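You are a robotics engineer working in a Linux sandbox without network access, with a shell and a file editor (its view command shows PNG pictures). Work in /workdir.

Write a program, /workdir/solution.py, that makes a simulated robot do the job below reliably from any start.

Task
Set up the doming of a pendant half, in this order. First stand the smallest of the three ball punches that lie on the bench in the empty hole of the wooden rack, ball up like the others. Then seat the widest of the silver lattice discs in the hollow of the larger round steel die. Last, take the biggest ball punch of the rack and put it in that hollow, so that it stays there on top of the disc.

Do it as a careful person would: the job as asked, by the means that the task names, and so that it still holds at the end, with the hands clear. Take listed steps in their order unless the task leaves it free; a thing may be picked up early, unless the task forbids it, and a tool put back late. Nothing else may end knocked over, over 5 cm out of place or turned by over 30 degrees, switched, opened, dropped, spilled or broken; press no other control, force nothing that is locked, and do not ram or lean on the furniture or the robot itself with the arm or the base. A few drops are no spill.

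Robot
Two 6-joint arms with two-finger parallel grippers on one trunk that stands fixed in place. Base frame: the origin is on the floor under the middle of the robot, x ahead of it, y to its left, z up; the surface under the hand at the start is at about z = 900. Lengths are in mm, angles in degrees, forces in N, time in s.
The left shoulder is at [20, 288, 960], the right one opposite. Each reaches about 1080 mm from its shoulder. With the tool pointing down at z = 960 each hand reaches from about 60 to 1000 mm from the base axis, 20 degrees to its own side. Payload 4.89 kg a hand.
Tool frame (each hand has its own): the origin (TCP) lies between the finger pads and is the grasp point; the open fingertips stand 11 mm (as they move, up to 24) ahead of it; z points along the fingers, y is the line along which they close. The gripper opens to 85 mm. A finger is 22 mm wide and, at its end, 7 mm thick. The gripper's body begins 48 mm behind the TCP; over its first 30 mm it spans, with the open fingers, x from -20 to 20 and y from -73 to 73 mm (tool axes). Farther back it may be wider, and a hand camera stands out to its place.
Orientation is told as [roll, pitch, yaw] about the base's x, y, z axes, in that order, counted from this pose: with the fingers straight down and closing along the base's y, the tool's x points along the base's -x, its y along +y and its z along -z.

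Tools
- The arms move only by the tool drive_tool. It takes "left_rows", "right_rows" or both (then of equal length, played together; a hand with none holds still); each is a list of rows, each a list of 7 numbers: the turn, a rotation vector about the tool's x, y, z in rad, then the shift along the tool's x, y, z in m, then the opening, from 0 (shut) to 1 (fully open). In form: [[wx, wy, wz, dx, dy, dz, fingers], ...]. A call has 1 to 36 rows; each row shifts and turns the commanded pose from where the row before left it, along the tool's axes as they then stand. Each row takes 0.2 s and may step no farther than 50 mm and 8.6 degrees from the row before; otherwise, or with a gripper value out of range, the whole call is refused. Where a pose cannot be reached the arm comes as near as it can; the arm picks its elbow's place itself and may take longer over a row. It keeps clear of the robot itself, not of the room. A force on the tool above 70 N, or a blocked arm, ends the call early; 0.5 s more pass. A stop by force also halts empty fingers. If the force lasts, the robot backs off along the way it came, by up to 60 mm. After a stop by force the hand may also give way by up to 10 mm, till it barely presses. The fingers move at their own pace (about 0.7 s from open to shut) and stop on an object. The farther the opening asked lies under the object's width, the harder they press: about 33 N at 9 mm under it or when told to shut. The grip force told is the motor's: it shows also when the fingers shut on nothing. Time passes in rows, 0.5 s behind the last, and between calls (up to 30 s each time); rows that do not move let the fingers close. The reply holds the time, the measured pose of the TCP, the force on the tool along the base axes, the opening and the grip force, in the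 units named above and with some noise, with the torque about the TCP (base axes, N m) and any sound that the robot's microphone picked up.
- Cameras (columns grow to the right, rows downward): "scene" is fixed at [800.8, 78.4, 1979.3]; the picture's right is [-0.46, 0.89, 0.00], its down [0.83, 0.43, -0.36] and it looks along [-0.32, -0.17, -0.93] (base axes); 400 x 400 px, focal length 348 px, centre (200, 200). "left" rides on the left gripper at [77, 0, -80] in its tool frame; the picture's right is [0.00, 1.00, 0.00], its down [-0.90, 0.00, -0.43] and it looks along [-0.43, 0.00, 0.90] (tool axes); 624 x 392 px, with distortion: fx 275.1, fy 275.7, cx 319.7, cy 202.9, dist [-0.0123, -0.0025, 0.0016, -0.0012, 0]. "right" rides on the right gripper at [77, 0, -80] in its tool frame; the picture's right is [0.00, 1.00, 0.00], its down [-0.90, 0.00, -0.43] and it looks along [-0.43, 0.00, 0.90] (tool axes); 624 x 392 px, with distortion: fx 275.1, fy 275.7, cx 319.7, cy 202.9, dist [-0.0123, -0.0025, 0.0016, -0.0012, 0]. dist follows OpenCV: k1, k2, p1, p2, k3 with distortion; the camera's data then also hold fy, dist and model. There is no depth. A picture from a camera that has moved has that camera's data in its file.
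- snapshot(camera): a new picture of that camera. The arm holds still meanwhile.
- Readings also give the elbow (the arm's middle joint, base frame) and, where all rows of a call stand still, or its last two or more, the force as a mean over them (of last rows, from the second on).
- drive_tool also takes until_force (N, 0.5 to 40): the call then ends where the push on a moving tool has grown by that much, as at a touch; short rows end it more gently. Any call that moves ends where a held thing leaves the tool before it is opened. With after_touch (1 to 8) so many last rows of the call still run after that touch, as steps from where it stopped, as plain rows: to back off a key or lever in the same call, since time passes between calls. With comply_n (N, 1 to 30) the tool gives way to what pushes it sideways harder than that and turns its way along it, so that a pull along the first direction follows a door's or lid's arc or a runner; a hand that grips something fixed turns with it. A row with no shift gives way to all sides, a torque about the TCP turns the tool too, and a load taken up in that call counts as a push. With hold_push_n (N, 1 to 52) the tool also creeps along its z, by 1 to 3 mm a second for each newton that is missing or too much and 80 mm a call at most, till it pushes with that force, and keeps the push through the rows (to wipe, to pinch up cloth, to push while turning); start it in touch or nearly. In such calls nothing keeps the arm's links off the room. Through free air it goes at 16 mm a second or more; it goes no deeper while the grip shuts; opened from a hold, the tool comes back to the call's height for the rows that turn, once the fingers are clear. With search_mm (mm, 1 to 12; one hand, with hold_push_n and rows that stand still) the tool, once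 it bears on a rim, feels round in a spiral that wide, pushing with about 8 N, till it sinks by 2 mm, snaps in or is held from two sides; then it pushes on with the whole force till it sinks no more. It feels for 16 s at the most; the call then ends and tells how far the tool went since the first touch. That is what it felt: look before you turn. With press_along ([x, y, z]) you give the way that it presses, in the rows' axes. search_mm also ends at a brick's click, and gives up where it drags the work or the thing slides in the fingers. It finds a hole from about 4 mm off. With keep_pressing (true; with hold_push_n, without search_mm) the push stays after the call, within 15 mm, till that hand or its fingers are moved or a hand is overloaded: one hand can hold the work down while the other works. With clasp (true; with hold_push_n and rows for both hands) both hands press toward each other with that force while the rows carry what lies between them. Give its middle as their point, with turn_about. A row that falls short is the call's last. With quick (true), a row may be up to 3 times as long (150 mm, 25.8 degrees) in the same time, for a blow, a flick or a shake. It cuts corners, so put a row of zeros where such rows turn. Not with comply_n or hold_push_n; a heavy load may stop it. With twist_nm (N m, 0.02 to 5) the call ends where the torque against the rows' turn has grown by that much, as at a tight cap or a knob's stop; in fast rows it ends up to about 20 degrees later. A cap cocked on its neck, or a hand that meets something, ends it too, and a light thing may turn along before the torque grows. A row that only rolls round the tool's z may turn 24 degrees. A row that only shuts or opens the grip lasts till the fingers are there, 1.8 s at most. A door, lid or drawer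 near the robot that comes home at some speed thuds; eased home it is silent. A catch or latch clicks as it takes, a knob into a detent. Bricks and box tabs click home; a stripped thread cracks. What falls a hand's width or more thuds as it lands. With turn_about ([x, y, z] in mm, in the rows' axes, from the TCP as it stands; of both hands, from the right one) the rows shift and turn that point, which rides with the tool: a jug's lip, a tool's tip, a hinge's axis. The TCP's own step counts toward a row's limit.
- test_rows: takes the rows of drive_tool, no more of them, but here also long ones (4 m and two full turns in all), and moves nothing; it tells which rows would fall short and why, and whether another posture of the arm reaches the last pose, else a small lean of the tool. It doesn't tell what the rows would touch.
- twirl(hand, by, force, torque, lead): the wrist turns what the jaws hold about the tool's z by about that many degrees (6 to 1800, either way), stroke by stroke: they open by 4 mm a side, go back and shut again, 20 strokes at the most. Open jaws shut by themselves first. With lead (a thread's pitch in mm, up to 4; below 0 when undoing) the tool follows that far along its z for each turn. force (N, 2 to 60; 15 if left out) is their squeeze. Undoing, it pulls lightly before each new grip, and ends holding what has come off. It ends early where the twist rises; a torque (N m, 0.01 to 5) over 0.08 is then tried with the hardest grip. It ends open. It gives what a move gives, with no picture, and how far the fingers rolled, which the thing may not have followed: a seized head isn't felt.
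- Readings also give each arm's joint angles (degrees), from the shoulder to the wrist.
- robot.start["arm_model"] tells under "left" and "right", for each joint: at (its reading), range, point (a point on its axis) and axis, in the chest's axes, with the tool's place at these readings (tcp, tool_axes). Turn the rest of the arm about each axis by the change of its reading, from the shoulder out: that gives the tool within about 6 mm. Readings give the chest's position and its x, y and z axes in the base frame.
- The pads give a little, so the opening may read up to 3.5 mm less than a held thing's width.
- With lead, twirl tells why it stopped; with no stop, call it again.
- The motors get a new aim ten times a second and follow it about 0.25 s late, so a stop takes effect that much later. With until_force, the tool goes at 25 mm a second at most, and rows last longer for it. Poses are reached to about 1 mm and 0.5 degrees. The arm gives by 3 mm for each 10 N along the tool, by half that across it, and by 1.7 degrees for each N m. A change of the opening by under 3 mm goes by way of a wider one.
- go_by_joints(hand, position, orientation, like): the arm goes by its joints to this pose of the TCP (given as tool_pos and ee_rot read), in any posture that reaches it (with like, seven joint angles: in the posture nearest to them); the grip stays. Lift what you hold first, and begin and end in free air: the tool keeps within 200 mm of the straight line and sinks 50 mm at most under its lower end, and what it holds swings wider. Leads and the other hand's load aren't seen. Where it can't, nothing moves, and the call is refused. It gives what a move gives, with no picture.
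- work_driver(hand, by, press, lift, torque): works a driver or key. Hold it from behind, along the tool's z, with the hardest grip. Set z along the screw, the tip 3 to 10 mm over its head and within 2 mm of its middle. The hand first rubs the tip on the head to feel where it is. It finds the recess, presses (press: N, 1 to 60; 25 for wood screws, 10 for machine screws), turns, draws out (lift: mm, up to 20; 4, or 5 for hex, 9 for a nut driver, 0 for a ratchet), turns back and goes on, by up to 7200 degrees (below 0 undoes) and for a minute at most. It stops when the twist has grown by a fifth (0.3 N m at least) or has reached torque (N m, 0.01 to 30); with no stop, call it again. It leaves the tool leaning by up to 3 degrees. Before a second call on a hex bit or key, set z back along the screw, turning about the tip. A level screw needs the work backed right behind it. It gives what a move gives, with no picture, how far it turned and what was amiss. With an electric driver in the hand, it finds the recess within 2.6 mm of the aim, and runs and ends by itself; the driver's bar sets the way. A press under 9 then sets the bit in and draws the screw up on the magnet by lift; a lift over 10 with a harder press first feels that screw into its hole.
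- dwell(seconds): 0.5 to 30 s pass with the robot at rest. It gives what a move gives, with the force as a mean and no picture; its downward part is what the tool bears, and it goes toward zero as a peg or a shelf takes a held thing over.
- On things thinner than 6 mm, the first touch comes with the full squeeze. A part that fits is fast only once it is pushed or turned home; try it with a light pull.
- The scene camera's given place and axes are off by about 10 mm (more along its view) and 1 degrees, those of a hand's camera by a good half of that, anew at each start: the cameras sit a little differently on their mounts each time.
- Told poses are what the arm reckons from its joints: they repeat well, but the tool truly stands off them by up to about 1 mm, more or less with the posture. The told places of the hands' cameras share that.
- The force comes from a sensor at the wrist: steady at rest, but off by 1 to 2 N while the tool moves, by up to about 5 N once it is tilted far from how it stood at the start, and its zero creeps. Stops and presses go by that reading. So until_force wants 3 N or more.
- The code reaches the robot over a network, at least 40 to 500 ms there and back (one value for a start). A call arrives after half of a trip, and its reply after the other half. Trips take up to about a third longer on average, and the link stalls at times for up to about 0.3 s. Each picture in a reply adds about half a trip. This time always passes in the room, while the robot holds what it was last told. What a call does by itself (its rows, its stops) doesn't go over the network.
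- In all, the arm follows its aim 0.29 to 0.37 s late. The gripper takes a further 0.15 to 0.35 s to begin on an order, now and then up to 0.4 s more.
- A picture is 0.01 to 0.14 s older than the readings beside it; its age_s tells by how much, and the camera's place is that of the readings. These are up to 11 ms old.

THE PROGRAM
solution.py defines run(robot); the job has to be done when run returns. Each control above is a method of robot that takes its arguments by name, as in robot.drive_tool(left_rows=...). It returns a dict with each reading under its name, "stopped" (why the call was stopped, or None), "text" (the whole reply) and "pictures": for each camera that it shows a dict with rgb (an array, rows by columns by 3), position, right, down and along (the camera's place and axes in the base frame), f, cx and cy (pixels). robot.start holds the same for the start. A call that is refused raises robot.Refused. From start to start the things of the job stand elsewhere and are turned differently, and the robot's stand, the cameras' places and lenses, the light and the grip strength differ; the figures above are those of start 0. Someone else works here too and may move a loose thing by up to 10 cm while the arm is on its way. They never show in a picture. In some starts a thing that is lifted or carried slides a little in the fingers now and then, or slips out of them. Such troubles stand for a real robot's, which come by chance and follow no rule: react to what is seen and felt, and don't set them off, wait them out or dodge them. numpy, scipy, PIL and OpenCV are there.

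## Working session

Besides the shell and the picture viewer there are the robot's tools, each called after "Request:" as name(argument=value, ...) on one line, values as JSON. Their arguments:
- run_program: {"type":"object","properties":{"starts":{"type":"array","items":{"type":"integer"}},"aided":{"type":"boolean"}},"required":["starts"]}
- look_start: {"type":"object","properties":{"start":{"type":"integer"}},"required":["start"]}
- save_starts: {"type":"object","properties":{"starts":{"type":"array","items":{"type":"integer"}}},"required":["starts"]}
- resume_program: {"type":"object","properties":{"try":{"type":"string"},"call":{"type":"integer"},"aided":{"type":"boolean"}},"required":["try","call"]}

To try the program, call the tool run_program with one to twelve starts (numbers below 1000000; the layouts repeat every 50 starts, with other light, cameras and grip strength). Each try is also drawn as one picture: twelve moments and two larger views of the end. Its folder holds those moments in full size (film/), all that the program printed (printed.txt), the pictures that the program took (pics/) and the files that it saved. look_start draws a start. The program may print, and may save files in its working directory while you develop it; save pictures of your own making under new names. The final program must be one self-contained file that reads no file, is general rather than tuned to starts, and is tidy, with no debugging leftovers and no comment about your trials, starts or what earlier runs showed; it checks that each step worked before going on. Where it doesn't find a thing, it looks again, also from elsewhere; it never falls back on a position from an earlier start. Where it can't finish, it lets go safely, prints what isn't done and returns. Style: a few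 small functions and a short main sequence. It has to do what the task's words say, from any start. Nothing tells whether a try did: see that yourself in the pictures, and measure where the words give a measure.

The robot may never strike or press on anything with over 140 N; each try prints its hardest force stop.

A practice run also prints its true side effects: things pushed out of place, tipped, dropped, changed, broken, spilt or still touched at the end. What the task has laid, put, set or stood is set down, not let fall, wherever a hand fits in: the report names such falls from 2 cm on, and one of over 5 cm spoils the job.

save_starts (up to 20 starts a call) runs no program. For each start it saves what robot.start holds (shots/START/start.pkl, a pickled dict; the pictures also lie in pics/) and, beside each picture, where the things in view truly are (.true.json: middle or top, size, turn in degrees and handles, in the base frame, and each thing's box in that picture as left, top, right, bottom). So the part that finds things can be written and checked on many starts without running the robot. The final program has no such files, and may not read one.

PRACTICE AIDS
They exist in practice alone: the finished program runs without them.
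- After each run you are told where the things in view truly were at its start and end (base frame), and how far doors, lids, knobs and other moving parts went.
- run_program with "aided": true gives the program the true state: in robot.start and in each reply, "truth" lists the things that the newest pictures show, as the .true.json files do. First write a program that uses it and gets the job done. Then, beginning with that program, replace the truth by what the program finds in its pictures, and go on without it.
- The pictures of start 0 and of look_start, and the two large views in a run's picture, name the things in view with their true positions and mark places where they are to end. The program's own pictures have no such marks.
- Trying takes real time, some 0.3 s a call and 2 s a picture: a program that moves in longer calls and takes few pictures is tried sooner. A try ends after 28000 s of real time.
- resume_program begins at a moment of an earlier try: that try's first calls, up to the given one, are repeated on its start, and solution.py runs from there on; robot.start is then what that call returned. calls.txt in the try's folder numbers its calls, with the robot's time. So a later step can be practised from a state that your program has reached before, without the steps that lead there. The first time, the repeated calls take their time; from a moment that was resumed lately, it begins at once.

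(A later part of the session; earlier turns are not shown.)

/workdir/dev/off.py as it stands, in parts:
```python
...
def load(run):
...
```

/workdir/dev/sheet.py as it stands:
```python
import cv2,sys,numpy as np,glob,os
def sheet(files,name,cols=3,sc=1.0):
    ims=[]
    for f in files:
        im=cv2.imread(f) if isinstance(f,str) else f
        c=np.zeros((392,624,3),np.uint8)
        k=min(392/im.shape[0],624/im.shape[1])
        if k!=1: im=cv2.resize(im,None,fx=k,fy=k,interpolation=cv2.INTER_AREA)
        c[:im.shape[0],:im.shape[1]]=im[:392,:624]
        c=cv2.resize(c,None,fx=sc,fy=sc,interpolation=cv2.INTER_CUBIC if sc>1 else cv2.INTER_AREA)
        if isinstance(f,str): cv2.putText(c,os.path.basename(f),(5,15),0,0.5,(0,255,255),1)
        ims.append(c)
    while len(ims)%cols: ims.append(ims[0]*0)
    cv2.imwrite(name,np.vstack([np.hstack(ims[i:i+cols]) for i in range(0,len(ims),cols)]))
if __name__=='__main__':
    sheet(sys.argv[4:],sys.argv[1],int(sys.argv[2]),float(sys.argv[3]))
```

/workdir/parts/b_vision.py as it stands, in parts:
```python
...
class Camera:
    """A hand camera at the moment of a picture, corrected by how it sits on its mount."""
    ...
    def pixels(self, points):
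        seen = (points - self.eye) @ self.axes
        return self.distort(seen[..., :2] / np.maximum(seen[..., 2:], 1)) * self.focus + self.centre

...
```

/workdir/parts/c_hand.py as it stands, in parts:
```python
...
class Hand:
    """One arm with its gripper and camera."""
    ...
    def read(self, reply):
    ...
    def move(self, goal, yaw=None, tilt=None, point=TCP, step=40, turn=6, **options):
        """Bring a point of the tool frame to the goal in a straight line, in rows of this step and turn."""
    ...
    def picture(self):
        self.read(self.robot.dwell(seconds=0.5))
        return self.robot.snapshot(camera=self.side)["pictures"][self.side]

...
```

```bash
cd /workdir && cat runs/011_start5/dbg.txt; echo ----; cat runs/011_start6/dbg.txt; ls runs/011_start5; tail -50 runs/011_start5/calls.txt; cat dev/pick.py; cat dev/off.py
```

```text
   [call 100 t 165] stopped: stopped in row 3 (right hand): the arm was blocked (forearm on something outside); the commanded pose is now the measured one
   [call 122 t 199] stopped: stopped in row 3 (right hand): the arm was blocked; the commanded pose is now the measured one
Starting over: the large die is nowhere to be seen
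   [call 143 t 234] stopped: stopped in row 10 (right hand): the arm was blocked (forearm on something outside); the commanded pose is now the measured one
   [call 156 t 256] stopped: stopped in row 11 (right hand): the arm was blocked (forearm on something outside); the commanded pose is now the measured one
   [call 166 t 272] stopped: stopped in row 3 (right hand): the arm was blocked (forearm on something outside); the commanded pose is now the measured one
Giving up: the large die is nowhere to be seen
Not done: seat the disc in the die; take the big punch from the rack; rest the big punch on the disc
----
Starting over: the grip closed on 33 mm, not 41 mm
DBG seated 0.53 0.078 2.1
   [call 158 t 235] stopped: stopped in row 6 (right hand): the held thing left the tool; the commanded pose is now the measured one
   [call 158] heard: thud
calls.txt
dbg.txt
film
film.png
log.pkl
pics
printed.txt
solution.py
129 213.5 s drive_tool
130 214.8 s dwell
131 215.0 s snapshot
132 218.1 s drive_tool
133 219.3 s dwell
134 219.5 s snapshot
135 220.8 s drive_tool
136 222.1 s drive_tool
137 226.0 s drive_tool
138 227.2 s dwell
139 227.5 s snapshot
140 229.5 s drive_tool
141 230.8 s dwell
142 231.0 s snapshot
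143 234.2 s drive_tool
144 237.8 s drive_tool
145 239.1 s dwell
146 239.3 s snapshot
147 242.1 s drive_tool
148 243.4 s dwell
149 243.6 s snapshot
150 246.7 s drive_tool
151 247.9 s dwell
152 248.1 s snapshot
153 251.4 s drive_tool
154 252.6 s dwell
155 252.9 s snapshot
156 256.3 s drive_tool
157 260.6 s drive_tool
158 261.8 s dwell
159 262.1 s snapshot
160 266.0 s drive_tool
161 267.2 s dwell
162 267.4 s snapshot
163 269.6 s drive_tool
164 270.9 s dwell
165 271.2 s snapshot
166 272.5 s drive_tool
167 275.6 s drive_tool
168 276.8 s dwell
169 277.1 s snapshot
170 281.7 s drive_tool
171 282.9 s dwell
172 283.2 s snapshot
173 286.8 s drive_tool
174 288.0 s dwell
175 288.3 s snapshot
176 291.1 s drive_tool
177 292.4 s dwell
178 292.6 s snapshot
import pickle,sys,numpy as np,cv2
sys.path.insert(0,'/workdir/dev')
from sheet import sheet
# usage: pick.py out cols scale run:tag[:n] ...
ims=[];cache={}
for a in sys.argv[4:]:
    run,tag,*n=a.split(':')
    if run not in cache: cache={run:pickle.load(open(f'runs/{run}/log.pkl','rb'))}
    L=cache[run]
    xs=[x for x in L if x['tag']==tag] if not tag.replace('-','').isdigit() else (L[int(tag.split('-')[0]):int(tag.split('-')[-1])+1])
    if n: xs=[xs[int(n[0])]]
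    for x in xs:
        im=x['pic']['rgb'][...,::-1].copy(); cv2.putText(im,run[4:]+' '+str([i for i,y in enumerate(L) if y is x][0])+' '+x['tag'][:40],(5,20),0,0.6,(0,255,255),2); ims.append(im)
sheet(ims,sys.argv[1],int(sys.argv[2]),float(sys.argv[3]))
import pickle,sys,glob,os,time,numpy as np,cv2
np.set_printoptions(suppress=True,linewidth=170,precision=1)
exec(open('/workdir/parts/a_geometry.py').read()+open('/workdir/parts/b_vision.py').read())
def load(run):
    L=pickle.load(open(run+'/log.pkl','rb')); f=run+'/mounts.pkl'
    if not os.path.exists(f):
        M={}
        for side,y in(('left',200),('right',-200)):
            P=[x['pic'] for x in L if x['side']==side and 'cal' in x['tag']][:8]
            t=time.time(); M[side]=solve_mount(P,np.array([430.,y,900])); print(run,side,M[side][0].round(2),round(M[side][1],2),M[side][2],round(time.time()-t,1))
        pickle.dump(M,open(f,'wb'))
    M=pickle.load(open(f,'rb')); T={}
    for x in L:
        T={**T,**x['truth']}; x['T']=T
        x['v']=(lambda x=x:View(x['pic'],*M[x['side']][:2]))
    return L
def C(x,n): t=x['T'][n]; return np.array(t.get('centre',t.get('top')),float)
RUNS=sorted(glob.glob('/workdir/runs/009_*')+glob.glob('/workdir/runs/010_*'))
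S,D,B,DIE='small ball punch','part-formed pendant half','medium ball punch','large doming die'
def crop(x,v,P,outline=None,half=60,layers=('warm','light'),k=2.5):
    c=v.pixels(P); out=[]
    A=np.array([[k,0,k*(half-c[0])],[0,k,k*(half-c[1])]]); sz=(int(2*half*k),)*2
    ims=[x['pic']['rgb'][...,::-1].copy()]
    for l in layers:
        lo,hi={'warm':(-.3,1),'light':(3.5,6.7),'untan':(-.5,.2),'dark':(-6.7,-3.5)}.get(l,(0,1))
        ims.append(cv2.applyColorMap(np.clip((v.layers[l]-lo)/(hi-lo)*255,0,255).astype(np.uint8),cv2.COLORMAP_TURBO))
    for im in ims:
        o=cv2.warpAffine(im,A,sz,flags=cv2.INTER_CUBIC)
        if outline is not None:
            for p in v.pixels(outline[0]): cv2.circle(o,tuple(np.rint(A@[*p,1]).astype(int)),1,(0,255,0) if im is ims[0] else (255,255,255),-1)
        out.append(o)
    return np.hstack(out)
def tile(ims,cols,f='pics/a.png'):
    while len(ims)%cols: ims.append(ims[0]*0)
    cv2.imwrite(f,np.vstack([np.hstack(ims[i:i+cols]) for i in range(0,len(ims),cols)]))
```

View /workdir/runs/011_start5/film.png

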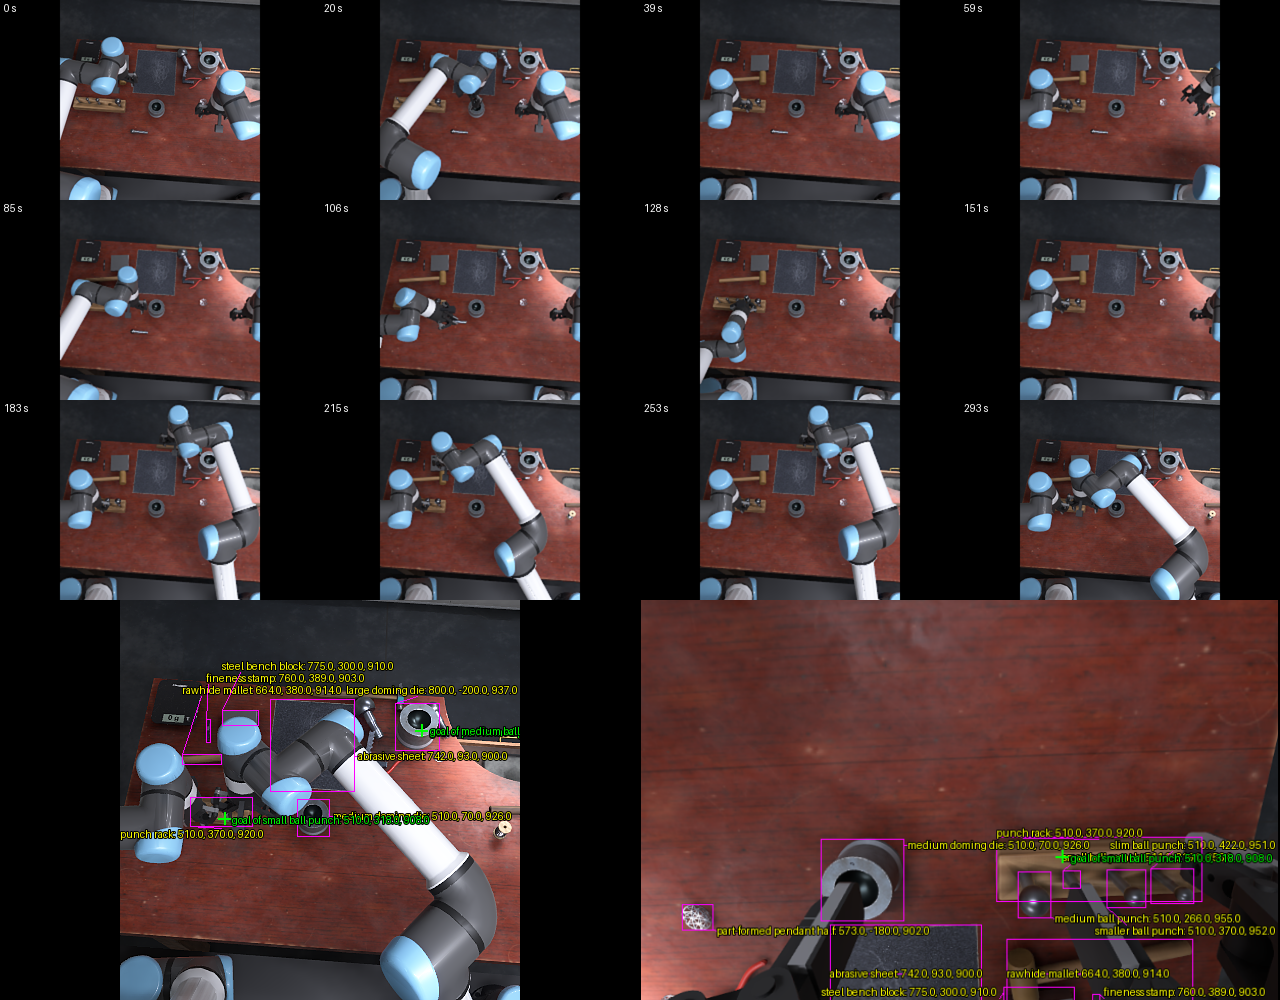

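```bash
cd /workdir && python - <<'E'
import pickle,numpy as np
L=pickle.load(open('runs/011_start5/log.pkl','rb'))
for i,x in enumerate(L):
    s=x['side']; r=x['r']
    print(i,x['call'],x['tag'][:45].ljust(45),r[s+'_tool_pos'],r[s+'_ee_rot'],r[s+'_joint angles'],r[s+'_elbow'])
E
ls runs/011_start5/film; python dev/pick.py pics/a.png 3 0.7 011_start5:21-29
```

```text
0 3 calibrate                                     [466.2, 200.1, 1076.7] [0.1, 0.0, -0.1] [11.6, -6.0, 0.0, 105.4, 99.4, 90.1, 11.5] [14.8, 421.9, 1383.0]
1 6 calibrate                                     [448.1, 231.3, 1076.5] [-0.2, 0.0, 59.9] [7.8, -10.6, 0.0, 109.4, 98.9, 89.9, 67.7] [-19.0, 423.9, 1378.0]
2 9 calibrate                                     [499.4, 283.0, 1045.3] [0.1, 25.0, 50.3] [-8.7, 1.8, 0.0, 101.0, 83.6, 73.7, 38.9] [75.1, 414.9, 1385.1]
3 12 calibrate                                     [553.8, 200.0, 1102.5] [0.0, 24.9, -0.1] [8.1, 18.9, 0.0, 70.8, 65.0, 86.6, 7.3] [196.1, 394.1, 1362.0]
4 15 calibrate                                     [499.0, 117.6, 1045.2] [-0.3, 25.2, -50.0] [24.7, 19.1, 0.0, 79.4, 75.3, 100.2, -23.1] [183.1, 355.1, 1362.0]
5 18 calibrate                                     [448.5, 168.3, 1075.9] [0.1, -0.3, -60.0] [16.1, -6.0, 0.0, 105.6, 99.9, 89.9, -43.9] [15.1, 426.1, 1383.0]
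6 21 calibrate                                     [349.3, 200.5, 1134.3] [0.2, -25.1, -0.1] [22.0, -32.4, 0.0, 123.1, 114.1, 99.3, 20.0] [-154.2, 498.9, 1319.0]
7 24 calibrate                                     [447.9, 199.5, 1042.4] [-0.1, -9.7, 0.1] [13.3, -11.7, 0.0, 118.3, 116.1, 92.1, 13.3] [-25.1, 433.1, 1376.0]
8 28 calibrate                                     [465.9, -199.5, 1076.6] [0.1, 0.0, -0.1] [11.6, -6.1, 0.0, 105.5, 99.4, 89.9, 11.6] [15.1, -422.1, 1382.9]
9 31 calibrate                                     [448.7, -168.2, 1076.6] [0.0, 0.1, 59.9] [16.2, -5.8, 0.0, 105.2, 99.4, 90.1, -43.7] [17.1, -425.0, 1383.1]
10 34 calibrate                                     [498.9, -117.4, 1044.9] [0.2, 24.9, 50.4] [24.8, 18.9, 0.0, 79.8, 75.9, 100.3, -23.5] [181.9, -355.9, 1362.1]
11 37 calibrate                                     [554.2, -199.8, 1102.7] [-0.3, 24.8, -0.2] [8.2, 19.0, 0.0, 70.7, 65.1, 86.8, 7.6] [196.1, -393.1, 1361.9]
12 40 calibrate                                     [499.2, -282.7, 1044.8] [-0.1, 25.2, -50.0] [-8.7, 2.0, 0.0, 100.9, 83.4, 73.7, 38.5] [76.0, -415.0, 1384.9]
13 43 calibrate                                     [448.0, -231.6, 1076.9] [0.4, 0.1, -60.1] [7.7, -10.7, 0.0, 109.4, 99.0, 89.8, 67.8] [-19.0, -423.9, 1378.0]
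14 46 calibrate                                     [349.3, -199.7, 1133.9] [-0.6, -24.8, 0.2] [22.4, -32.0, 0.0, 122.8, 113.7, 99.6, 20.4] [-151.1, -498.9, 1320.0]
15 49 calibrate                                     [448.3, -198.8, 1042.6] [0.1, -10.0, -0.1] [13.4, -11.7, 0.0, 118.3, 116.3, 92.2, 13.3] [-25.1, -432.9, 1375.8]
16 53 look<inspect<sightings                        [543.7, 229.5, 1148.2] [0.1, 8.8, -0.1] [6.1, 6.5, 0.0, 80.5, 78.2, 89.1, 6.0] [107.0, 408.0, 1382.0]
17 56 look<inspect<close_look                       [442.7, 181.2, 1042.7] [0.0, 9.3, -0.1] [13.5, -2.0, 0.0, 104.9, 93.8, 87.9, 13.2] [44.0, 417.0, 1385.0]
18 61 look<confirm<pick_punch                       [379.5, 165.7, 987.8] [0.1, 36.1, 90.0] [-4.0, -19.3, 0.0, 135.4, 112.9, 54.0, 84.9] [-80.1, 403.0, 1360.9]
19 68 look<inspect<sightings                        [543.8, 229.5, 1149.2] [-0.1, 9.2, -0.1] [6.0, 6.7, 0.0, 80.1, 77.7, 88.9, 5.9] [107.9, 408.0, 1381.9]
20 71 look<inspect<close_look                       [576.3, 369.5, 1129.5] [-0.1, 8.7, -0.1] [-8.7, 6.5, 0.0, 83.3, 81.2, 91.3, -8.7] [108.3, 419.9, 1381.9]
21 75 look<inspect<stand_small_punch                [573.7, 317.3, 1069.0] [0.2, 9.0, -0.5] [-3.1, 7.8, 0.0, 90.5, 89.5, 90.8, -3.6] [118.0, 416.0, 1381.0]
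22 86 look<inspect<sightings                        [575.2, 369.8, 1149.3] [-0.2, 9.0, -0.1] [-8.9, 6.5, 0.0, 80.3, 77.9, 91.2, -8.8] [109.1, 420.8, 1381.8]
23 89 look<inspect<close_look                       [575.0, 369.6, 1129.9] [0.3, 9.0, 0.0] [-8.7, 6.5, 0.0, 83.2, 80.8, 91.6, -8.5] [108.9, 419.9, 1381.9]
24 93 look<inspect<sightings                        [544.5, -230.3, 1147.7] [-0.2, 9.1, 0.1] [6.1, 6.7, 0.0, 80.3, 78.0, 89.2, 5.9] [108.8, -407.9, 1381.8]
25 96 look<inspect<sightings                        [703.3, -230.2, 1149.0] [-0.2, 9.1, 0.1] [4.7, 29.8, 0.0, 49.2, 69.9, 89.5, 4.5] [269.9, -396.1, 1328.9]
26 99 look<inspect<sightings                        [810.6, -281.3, 1152.8] [0.4, 8.8, -60.1] [-2.2, 43.8, 0.0, 26.5, 66.0, 82.3, 57.6] [353.9, -425.1, 1266.8]
27 103 look<inspect<sightings                        [403.8, -231.6, 1148.9] [0.1, 9.1, -0.2] [7.8, -11.6, 0.0, 97.6, 77.0, 88.6, 8.0] [-25.9, -425.2, 1376.1]
28 106 look<inspect<sightings                        [543.7, 0.6, 1148.9] [-0.1, 9.2, 0.2] [27.4, 23.6, 0.0, 58.7, 74.0, 85.9, 26.8] [208.0, -336.0, 1349.0]
29 109 look<inspect<sightings                        [671.5, -55.2, 1148.6] [0.2, 8.9, -60.1] [16.9, 30.0, 0.0, 50.8, 79.0, 81.3, 76.9] [260.9, -350.8, 1328.1]
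30 112 look<inspect<sightings                        [754.9, -0.3, 1156.2] [0.1, -10.9, -0.2] [22.9, 41.8, 0.0, 33.5, 85.4, 94.2, 22.7] [318.1, -303.0, 1277.1]
31 115 look<inspect<sightings                        [403.6, -1.3, 1148.1] [-0.3, 8.9, 0.1] [34.1, 8.2, 0.0, 79.0, 79.6, 85.3, 33.7] [105.9, -380.0, 1381.0]
32 118 look<inspect<sightings                        [544.0, -380.6, 1147.4] [0.2, 8.9, 0.2] [-10.6, 2.0, 0.0, 85.5, 78.7, 91.4, -10.6] [76.0, -416.1, 1385.0]
33 121 look<inspect<sightings                        [704.3, -380.0, 1148.1] [0.1, 9.1, 0.1] [-8.0, 25.7, 0.0, 55.5, 72.2, 91.2, -8.0] [243.0, -439.0, 1342.9]
34 125 look<inspect<sightings                        [404.3, -380.4, 1149.3] [0.0, 9.0, -0.1] [-14.5, -17.7, 0.0, 102.0, 75.7, 92.2, -14.2] [-63.0, -381.1, 1364.9]
35 128 look<inspect<sightings                        [510.8, 145.4, 1148.7] [0.0, 9.0, -59.7] [37.7, 29.6, 0.0, 52.1, 82.9, 81.1, 97.5] [222.1, -285.9, 1329.2]
36 131 look<inspect<sightings                        [615.1, 199.7, 1156.1] [-0.1, -10.8, -0.3] [41.0, 51.6, 0.0, 15.0, 74.7, 97.2, 40.8] [307.0, -196.0, 1224.1]
37 134 look<inspect<sightings                        [408.8, 198.3, 1147.8] [-0.1, 9.9, -2.5] [47.1, 33.6, 0.0, 44.1, 71.2, 82.5, 49.1] [215.0, -243.1, 1313.7]
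38 139 look<inspect<sightings                        [556.6, -222.6, 1145.5] [1.5, 7.9, 2.6] [6.2, 7.7, 0.0, 79.7, 79.7, 88.0, 3.6] [116.2, -406.8, 1380.9]
39 142 look<inspect<sightings                        [703.7, -229.8, 1148.2] [-0.2, 9.2, -0.2] [4.7, 29.9, 0.0, 49.1, 69.9, 89.4, 4.8] [271.0, -396.1, 1327.9]
40 146 look<inspect<sightings                        [404.2, -229.9, 1148.1] [0.0, 8.8, -0.1] [8.2, -11.6, 0.0, 97.8, 77.5, 88.7, 8.2] [-26.1, -425.2, 1375.9]
41 149 look<inspect<sightings                        [543.3, 0.4, 1147.6] [0.0, 8.8, -0.1] [27.4, 23.2, 0.0, 59.5, 74.9, 85.9, 27.2] [205.0, -336.8, 1350.9]
42 152 look<inspect<sightings                        [672.8, -54.4, 1148.2] [-0.3, 9.1, -60.0] [16.9, 30.6, 0.0, 49.8, 78.0, 81.2, 76.7] [264.9, -349.9, 1325.9]
43 155 look<inspect<sightings                        [753.9, -0.4, 1156.2] [0.1, -11.0, 0.0] [22.9, 41.6, 0.0, 34.0, 85.7, 94.2, 22.5] [317.2, -304.0, 1278.0]
44 159 look<inspect<sightings                        [404.1, 1.0, 1147.9] [-0.2, 8.9, 0.0] [34.2, 8.4, 0.0, 78.8, 79.7, 85.2, 33.9] [107.0, -378.9, 1379.9]
45 162 look<inspect<sightings                        [542.2, -380.3, 1147.9] [0.0, 8.9, 0.0] [-10.6, 1.8, 0.0, 85.7, 78.7, 91.6, -10.4] [74.0, -416.1, 1385.2]
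46 165 look<inspect<sightings                        [704.0, -380.0, 1148.1] [0.0, 9.3, 0.0] [-7.9, 25.8, 0.0, 55.4, 72.0, 91.3, -7.8] [244.1, -439.0, 1343.0]
47 169 look<inspect<sightings                        [404.7, -380.3, 1148.2] [-0.2, 8.9, -0.2] [-14.4, -17.7, 0.0, 102.2, 75.9, 92.4, -14.0] [-62.9, -381.0, 1365.1]
48 172 look<inspect<sightings                        [509.9, 145.5, 1150.8] [0.0, 9.6, -59.6] [37.6, 29.4, 0.0, 52.2, 82.8, 80.5, 97.2] [221.2, -287.1, 1329.9]
49 175 look<inspect<sightings                        [615.0, 199.1, 1155.3] [-0.5, -10.9, -0.3] [41.1, 51.7, 0.0, 14.9, 74.5, 97.6, 40.9] [307.1, -196.1, 1223.0]
50 178 look<inspect<sightings                        [408.5, 198.3, 1147.6] [0.2, 10.1, -2.4] [47.0, 33.5, 0.0, 44.4, 71.4, 82.2, 49.0] [214.9, -243.9, 1315.0]
00_0s.png
01_20s.png
02_39s.png
03_59s.png
04_85s.png
05_106s.png
06_128s.png
07_151s.png
08_183s.png
09_215s.png
10_253s.png
11_293s.png
```

View /workdir/pics/a.png

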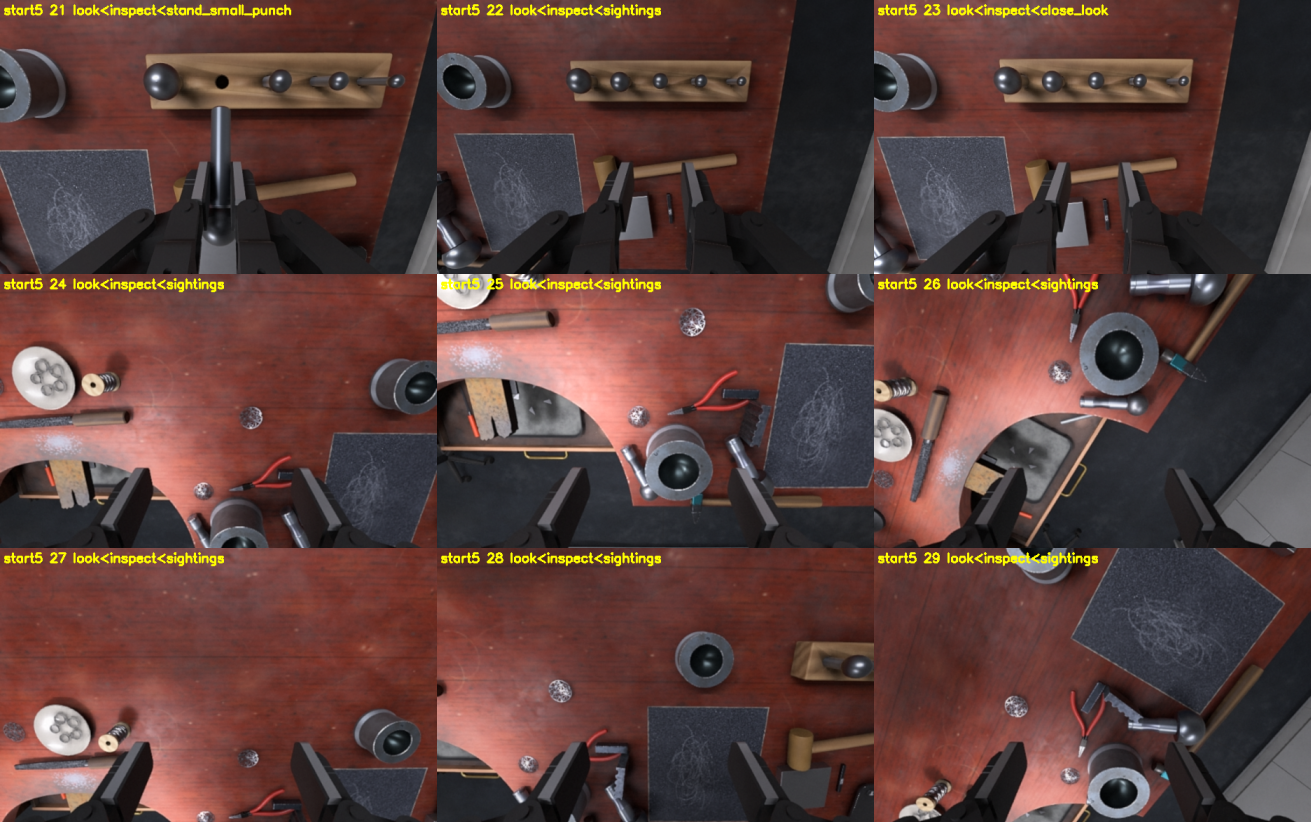

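```bash
cd /workdir && python - <<'E'
import json,glob,collections
names=collections.Counter()
for f in glob.glob('shots/*/pics/*.true.json')+glob.glob('shots/*/*.true.json'):
    d=json.load(open(f))
    for t in (d if isinstance(d,list) else d.get('things',[])): names[t['name']]+=1
print(names)
import cv2,numpy as np
ims=[cv2.resize(cv2.imread(f),None,fx=1.6,fy=1.6) for f in sorted(glob.glob('runs/011_start5/film/*'))[7:11]]
print(ims[0].shape)
cv2.imwrite('pics/a.png',np.vstack([np.hstack(ims[:2]),np.hstack(ims[2:])]))
E
cat runs/011_start5/calls.txt | sed -n 95,104p
```

```text
Counter({'small ball punch': 150, 'second rack hole': 150, 'part-formed pendant half': 150, 'large doming die hollow': 150, 'medium ball punch': 150, 'large doming die': 150, 'medium doming die': 144, 'smaller ball punch': 135, 'slim ball punch': 120, 'punch rack': 117, 'smallest ball punch': 93, 'binding wire spool': 87, 'chain-nose pliers handle': 69, 'blued steel bar': 63, 'rawhide mallet': 60, 'chain-nose pliers': 51, 'silver ring': 42, 'hand file': 30, 'swage block': 27, 'steel bench block': 24, 'finished pendant half': 21, 'abrasive sheet': 18, 'fineness stamp': 15, 'kitchen scale tare button': 6, 'parts dish': 6})
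(640, 1024, 3)
95 158.5 s dwell
96 158.8 s snapshot
97 162.0 s drive_tool
98 163.3 s dwell
99 163.5 s snapshot
100 164.9 s drive_tool
101 168.6 s drive_tool
102 169.8 s dwell
103 170.0 s snapshot
104 173.1 s drive_tool
```

View /workdir/pics/a.png

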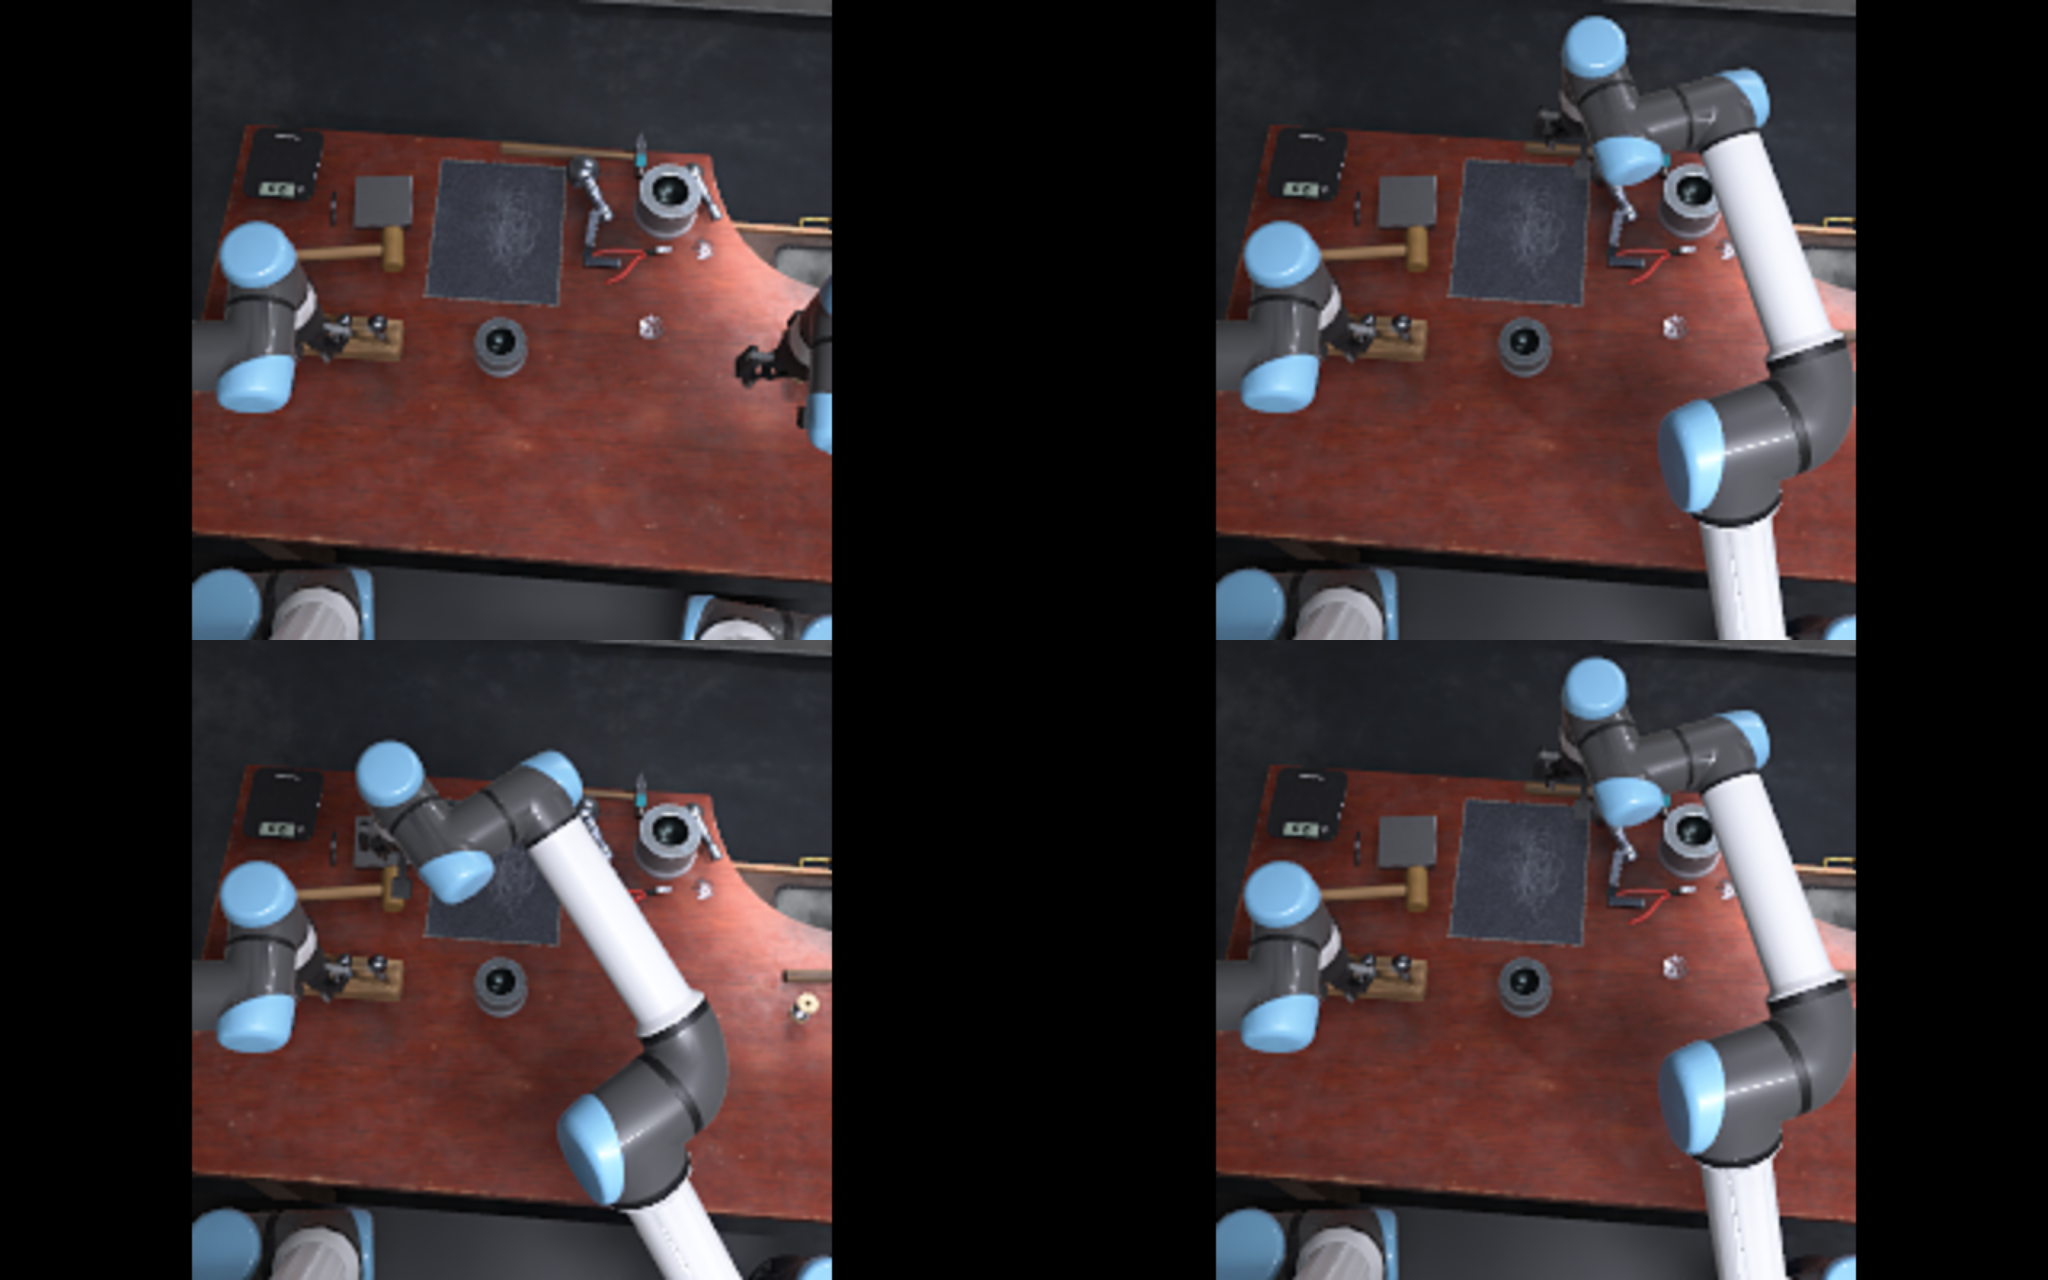

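```bash
cd /workdir && cat > parts/probe.py <<'E'

def run(robot):
    left, right = Hand(robot, "left"), Hand(robot, "right")
    def shot(hand, pos, yaw, tilt):
        hand.move(np.array(pos, float), yaw, tilt)
        robot.tag = 'probe'; hand.picture()
    shot(right, (450, -150, 1200), -50, 55)
    shot(right, (550, -50, 1200), -80, 55)
    shot(right, (400, -300, 1200), -20, 55)
    shot(right, (400, -250, 1200), -100, 55)
    shot(right, (500, -200, 1200), 0, 55)
    shot(right, (450, -250, 1200), 0, 0)
    shot(left, (450, 150, 1200), 50, 55)
    shot(left, (450, 200, 1200), -30, 55)
    shot(left, (450, 200, 1200), 0, 0)
E
cat parts/a_geometry.py parts/b_vision.py parts/c_hand.py parts/probe.py parts/spy.py > solution.py
```

```text
(no output)
```

Request:
run_program(starts=[5], aided=true)

```text
start 5: the program ran to its end; ended at 44 s after 27 calls; force stops 0; side effects: none; picture: runs/012_start5/film.png
truly, at the start (base frame, mm): small ball punch middle [380.0, 150.0, 910.0], turned -90.0 degrees; second rack hole top [510.0, 318.0, 908.0], turned -90.0 degrees; part-formed pendant half middle [573.0, -180.0, 902.0], turned 45.0 degrees; large doming die hollow top [800.0, -200.0, 943.0], turned -90.0 degrees; medium ball punch middle [510.0, 266.0, 955.0], turned -90.0 degrees; large doming die middle [800.0, -200.0, 937.0], turned -90.0 degrees; smaller ball punch middle [510.0, 370.0, 952.0], turned -90.0 degrees; medium doming die middle [510.0, 70.0, 926.0], turned -90.0 degrees; slim ball punch middle [510.0, 422.0, 951.0], turned -90.0 degrees; punch rack middle [510.0, 370.0, 920.0], turned -90.0 degrees; rawhide mallet middle [664.0, 380.0, 914.0], turned -82.0 degrees; smallest ball punch middle [510.0, 474.0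, 950.0], turned -90.0 degrees; abrasive sheet middle [742.0, 93.0, 900.0], its own corners [[602.0, 208.0, 900.0], [602.0, -22.0, 901.0], [882.0, -22.0, 901.0], [882.0, 208.0, 900.0]], 100% lying open; steel bench block middle [775.0, 300.0, 910.0], turned -84.0 degrees; fineness stamp middle [760.0, 389.0, 903.0], turned -84.0 degrees; kitchen scale tare button middle [783.0, 448.0, 919.0], slid to -0.0 (shut 0.0, open 2.0)
truly, at the end (base frame, mm): small ball punch middle [380.0, 150.0, 910.0], turned -90.0 degrees; second rack hole top [510.0, 318.0, 908.0], turned -90.0 degrees; part-formed pendant half middle [573.0, -180.0, 902.0], turned 45.0 degrees; large doming die hollow top [800.0, -200.0, 943.0], turned -90.0 degrees; medium ball punch middle [510.0, 266.0, 955.0], turned -90.0 degrees; large doming die middle [800.0, -200.0, 937.0], turned -90.0 degrees; smaller ball punch middle [510.0, 370.0, 952.0], turned -90.0 degrees; medium doming die middle [510.0, 70.0, 926.0], turned -90.0 degrees; binding wire spool middle [510.0, -425.0, 925.0], turned -90.0 degrees; punch rack middle [510.0, 370.0, 920.0], turned -90.0 degrees; slim ball punch middle [510.0, 422.0, 951.0], turned -90.0 degrees; smallest ball punch middle [510.0, 474.0, 950.0], turned -90.0 degrees; rawhide mallet middle [664.0, 380.0, 914.0], turned -82.0 degrees; hand file middle [580.0, -525.0, 911.0], turned -86.0 degrees; chain-nose pliers handle middle [686.0, -145.0, 904.0], turned to 0.0 degrees (shut 0.0, open 28.0); silver ring middle [493.0, -513.0, 906.0], turned -90.0 degrees
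truly, parts that move: kitchen scale tare button slides from 0 (shut) to 2 (open) mm: -0 at the start, -0 to -0 on the way, -0 at the end; chain-nose pliers handle turns from 0 (shut) to 28 (open) degrees: 0 at the start, 0 to 0 on the way, 0 at the end
calls 27 pictures 9 time 43.3
```

```bash
cd /workdir && cat runs/012_start5/dbg.txt; python dev/pick.py pics/a.png 3 0.9 012_start5:0-8
```

```text
(no output)
```

View /workdir/pics/a.png

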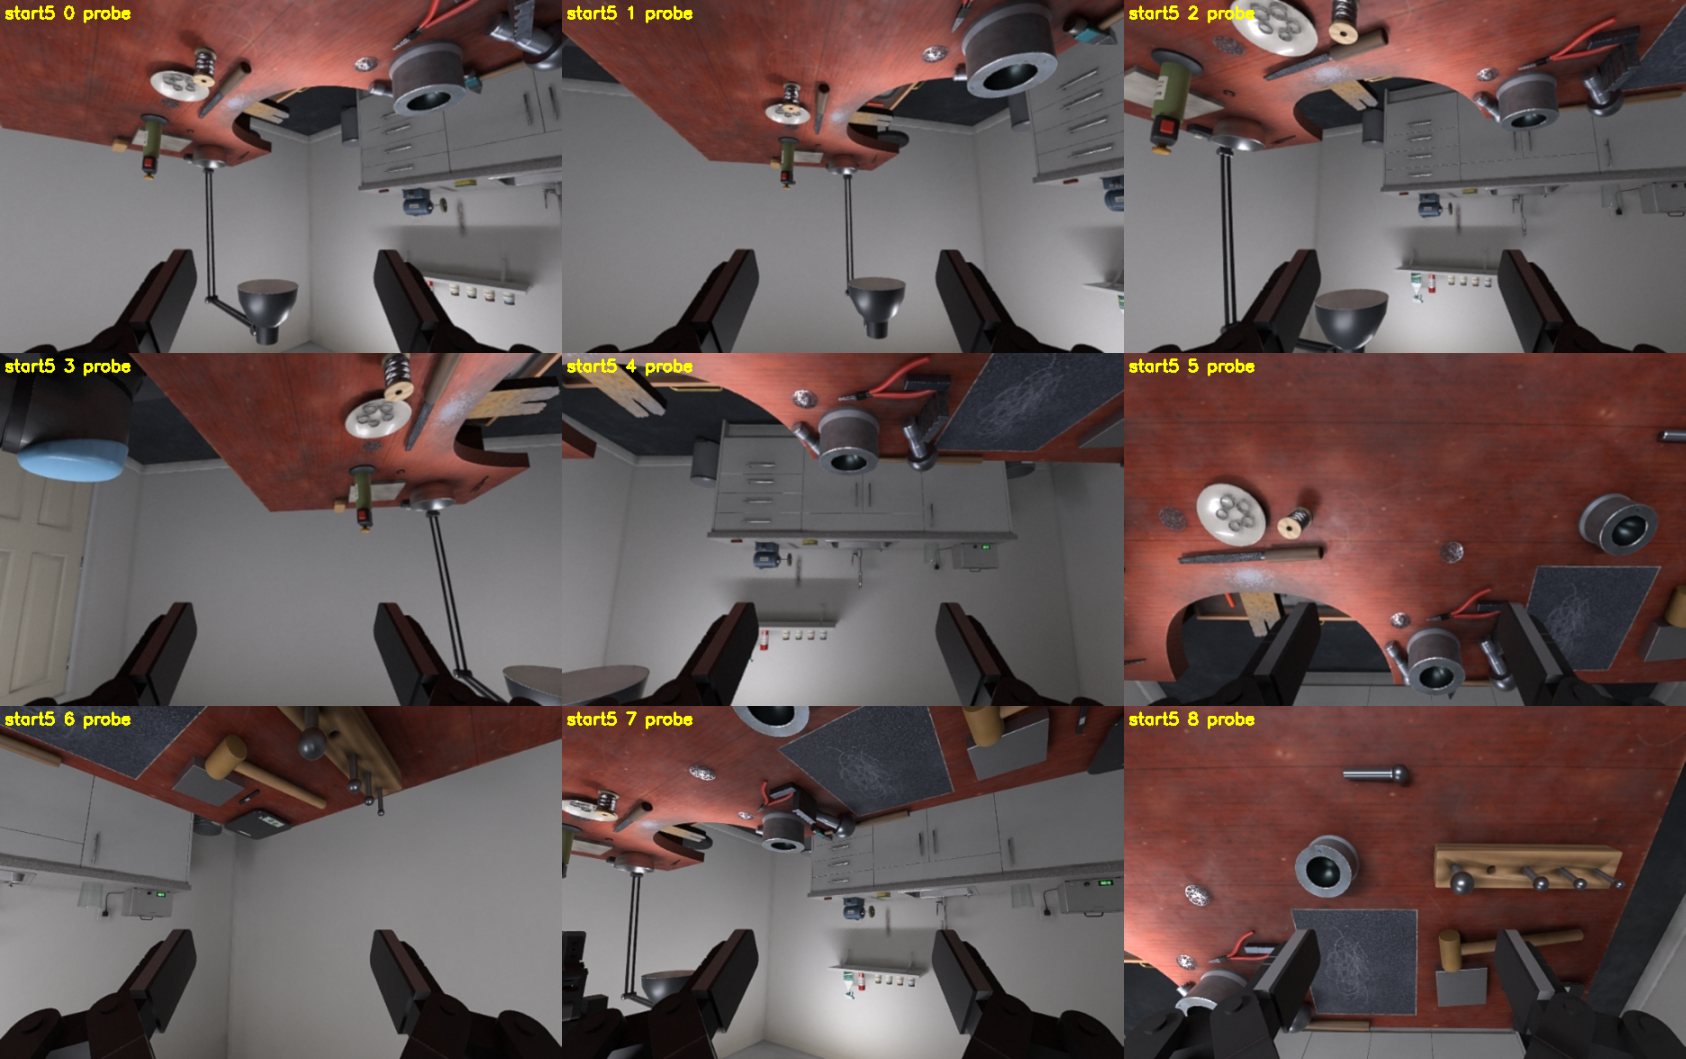

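```bash
cd /workdir && cat > t10.py <<'E'
exec(open('dev/off.py').read())
L=pickle.load(open('runs/012_start5/log.pkl','rb'))
cams=[Camera(x['pic'],np.zeros(6)) for x in L]
def tri(obs):
    r=least_squares(lambda p:np.concatenate([cams[i].pixels(p)-np.array(px)/0.9 for i,px in obs]),[700,-600,1300.]); return r.x,r.fun
for n,o in dict(rim=[(0,(268,287)),(1,(315.5,285)),(2,(227.5,299))],socket=[(0,(267,343)),(1,(315,337))],elbow=[(0,(211,299)),(1,(287,291)),(3,(461,673-353))],
   foot=[(0,(208,166)),(1,(285,175)),(2,(101,152)),(3,(433,513-353))],torch=[(0,(149,178)),(1,(224,186)),(2,(37,152)),(3,(365,531-353))]).items():
    p,f=tri(o); print(n,p,f)
p,_=tri([(0,(268,287)),(1,(315.5,285)),(2,(227.5,299))])
for i,w in((0,60),(1,55)): print('dia',w/0.9/275*((p-cams[i].eye)@cams[i].axes[:,2]))
import json
print(json.dumps(pickle.load(open('shots/5/start.pkl','rb'))['arm_model']['right']))
E
python t10.py
```

```text
rim [ 725.5 -541.4 1322.6] [ 0.3 -0.1  0.  -1.2 -0.   1. ]
socket [ 720.  -536.  1435.3] [ 0.   0.2  0.  -0.2]
elbow [ 741.7 -881.  1423.5] [-0.5 -0.3 -0.1  0.4  0.4 -0.1]
foot [  771.5 -1030.5   963.2] [ 0.2  3.4  0.1 -0.2 -0.1 -1.1 -0.2 -1.5]
torch [ 505.9 -751.9 1070.1] [-0.7 -0.2  0.   1.8 -0.   0.   0.7 -1.3]
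dia 134.72990623754166
dia 130.29746881671116
{"at": [21.49, -12.5, 0.0, 79.32, 66.86, 89.87, 21.55], "range": [[-170.0, 170.0], [-95.0, 112.0], [0.0, 0.0], [2.0, 164.0], [-66.0, 273.0], [-170.0, 170.0], [-175.0, 175.0]], "point": [[60.0, -420.0, 0.0], [9.4, -291.6, 0.0], [9.4, -291.6, 0.0], [-28.1, -447.2, 414.9], [307.2, -315.2, 569.2], [260.7, -197.0, 569.2], [353.7, -160.1, 469.2]], "axis": [[0.0, 0.0, 1.0], [-0.3663, 0.9305, 0.0], [0.0, 0.0, 0.0], [-0.3663, 0.9305, 0.0], [0.3663, -0.9305, 0.0], [-0.9305, -0.3663, -0.0006], [-0.0003, 0.0023, -1.0]], "slides": [false, false, false, false, false, false, false], "tcp": [353.6, -159.8, 327.2], "tool_axes": [[-1.0, 0.001, 0.0003], [0.001, 1.0, 0.0023], [-0.0003, 0.0023, -1.0]]}
```

```bash
cd /workdir && cat > t11.py <<'E'
import json,glob,numpy as np
rows=[]
for s in range(50):
    T={}
    for f in glob.glob(f'shots/{s}/pics/*.true.json'):
        d=json.load(open(f))
        for t in (d if isinstance(d,list) else d.get('things',[])): T[t['name']]=t
    c=lambda n:np.array(T[n].get('centre',T[n].get('top')))[:2]
    org=c('second rack hole')+[0,52]
    rows.append((s,*org,*c('part-formed pendant half'),*c('large doming die'),*c('small ball punch')))
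R=np.array(rows); np.save('dev/layouts.npy',R)
for r in R:
    lamp=r[1:3]+[215,-911]
    print(r.astype(int),'disc-lamp',(r[3:5]-lamp).astype(int),'die-lamp',(r[5:7]-lamp).astype(int))
E
python t11.py
```

```text
[   0  560  320  490 -232  850 -250  430  100] disc-lamp [-285  359] die-lamp [ 75 341]
[   1  510  320  508 -191  800 -250  380  100] disc-lamp [-217  400] die-lamp [ 75 341]
[   2  560  270  654 -154  850 -300  430   50] disc-lamp [-121  487] die-lamp [ 75 341]
[   3  560  270  680 -309  850 -300  430   50] disc-lamp [-95 332] die-lamp [ 75 341]
[   4  610  320  579 -140  900 -250  480  100] disc-lamp [-246  451] die-lamp [ 75 341]
[   5  510  370  573 -180  800 -200  380  150] disc-lamp [-152  361] die-lamp [ 75 341]
[   6  610  320  544 -127  675 -256  480  100] disc-lamp [-281  464] die-lamp [-150  335]
[   7  560  320  591 -190  850 -250  430  100] disc-lamp [-184  401] die-lamp [ 75 341]
[   8  610  370  545 -218  900 -200  480  150] disc-lamp [-280  323] die-lamp [ 75 341]
[   9  510  320  475 -119  800 -250  380  100] disc-lamp [-250  472] die-lamp [ 75 341]
[  10  610  370  596  -85  900 -200  480  150] disc-lamp [-229  456] die-lamp [ 75 341]
[  11  560  320  612 -133  652 -361  430  100] disc-lamp [-163  458] die-lamp [-123  230]
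[  12  610  320  714 -169  900 -250  480  100] disc-lamp [-111  422] die-lamp [ 75 341]
[  13  510  320  571 -149  593 -345  380  100] disc-lamp [-154  442] die-lamp [-132  246]
[  14  610  370  643 -141  900 -200  480  150] disc-lamp [-182  400] die-lamp [ 75 341]
[  15  560  370  489  -47  850 -200  430  150] disc-lamp [-286  494] die-lamp [ 75 341]
[  16  560  320  600 -144  850 -250  430  100] disc-lamp [-175  447] die-lamp [ 75 341]
[  17  510  320  578 -391  800 -250  380  100] disc-lamp [-147  200] die-lamp [ 75 341]
[  18  560  370  531 -208  679 -302  430  150] disc-lamp [-244  333] die-lamp [-96 239]
[  19  510  320  552 -343  800 -250  380  100] disc-lamp [-173  248] die-lamp [ 75 341]
[  20  610  320  690 -207  900 -250  480  100] disc-lamp [-135  384] die-lamp [ 75 341]
[  21  510  320  458 -308  800 -250  380  100] disc-lamp [-267  283] die-lamp [ 75 341]
[  22  610  320  660 -123  732 -361  480  100] disc-lamp [-165  468] die-lamp [-93 230]
[  23  560  370  667 -279  850 -200  430  150] disc-lamp [-108  262] die-lamp [ 75 341]
[  24  560  370  659 -229  850 -200  430  150] disc-lamp [-116  312] die-lamp [ 75 341]
[  25  510  370  479  -42  609 -258  380  150] disc-lamp [-246  499] die-lamp [-116  283]
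[  26  510  320  437 -320  800 -250  380  100] disc-lamp [-288  271] die-lamp [ 75 341]
[  27  610  320  674 -245  900 -250  480  100] disc-lamp [-151  346] die-lamp [ 75 341]
[  28  560  370  583 -167  850 -200  430  150] disc-lamp [-192  374] die-lamp [ 75 341]
[  29  560  370  651  -99  850 -200  430  150] disc-lamp [-124  442] die-lamp [ 75 341]
[  30  510  320  591 -398  800 -250  380  100] disc-lamp [-134  193] die-lamp [ 75 341]
[  31  560  370  627 -221  850 -200  430  150] disc-lamp [-148  320] die-lamp [ 75 341]
[  32  610  320  703 -251  900 -250  480  100] disc-lamp [-122  340] die-lamp [ 75 341]
[  33  610  270  562 -264  900 -300  480   50] disc-lamp [-263  377] die-lamp [ 75 341]
[  34  560  320  632 -395  617 -275  430  100] disc-lamp [-143  196] die-lamp [-158  316]
[  35  560  270  525 -303  635 -306  430   50] disc-lamp [-250  338] die-lamp [-140  335]
[  36  510  270  618 -291  800 -300  380   50] disc-lamp [-107  350] die-lamp [ 75 341]
[  37  560  370  606 -273  850 -200  430  150] disc-lamp [-169  268] die-lamp [ 75 341]
[  38  560  270  619 -450  850 -300  430   50] disc-lamp [-156  191] die-lamp [ 75 341]
[  39  510  320  494 -155  800 -250  380  100] disc-lamp [-231  436] die-lamp [ 75 341]
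[  40  610  320  596 -353  900 -250  480  100] disc-lamp [-229  238] die-lamp [ 75 341]
[  41  610  320  720 -149  900 -250  480  100] disc-lamp [-105  442] die-lamp [ 75 341]
[  42  560  320  560 -297  647 -265  430  100] disc-lamp [-215  294] die-lamp [-128  326]
[  43  560  370  681 -216  850 -200  430  150] disc-lamp [-94 325] die-lamp [ 75 341]
[  44  610  320  645 -307  685 -194  480  100] disc-lamp [-180  284] die-lamp [-140  397]
[  45  610  370  671 -239  900 -200  480  150] disc-lamp [-154  302] die-lamp [ 75 341]
[  46  560  320  536 -360  850 -250  430  100] disc-lamp [-239  231] die-lamp [ 75 341]
[  47  560  320  617  -99  850 -250  430  100] disc-lamp [-158  492] die-lamp [ 75 341]
[  48  560  270  628 -372  850 -300  430   50] disc-lamp [-147  269] die-lamp [ 75 341]
[  49  610  370  701  -84  684 -263  480  150] disc-lamp [-124  457] die-lamp [-141  278]
```

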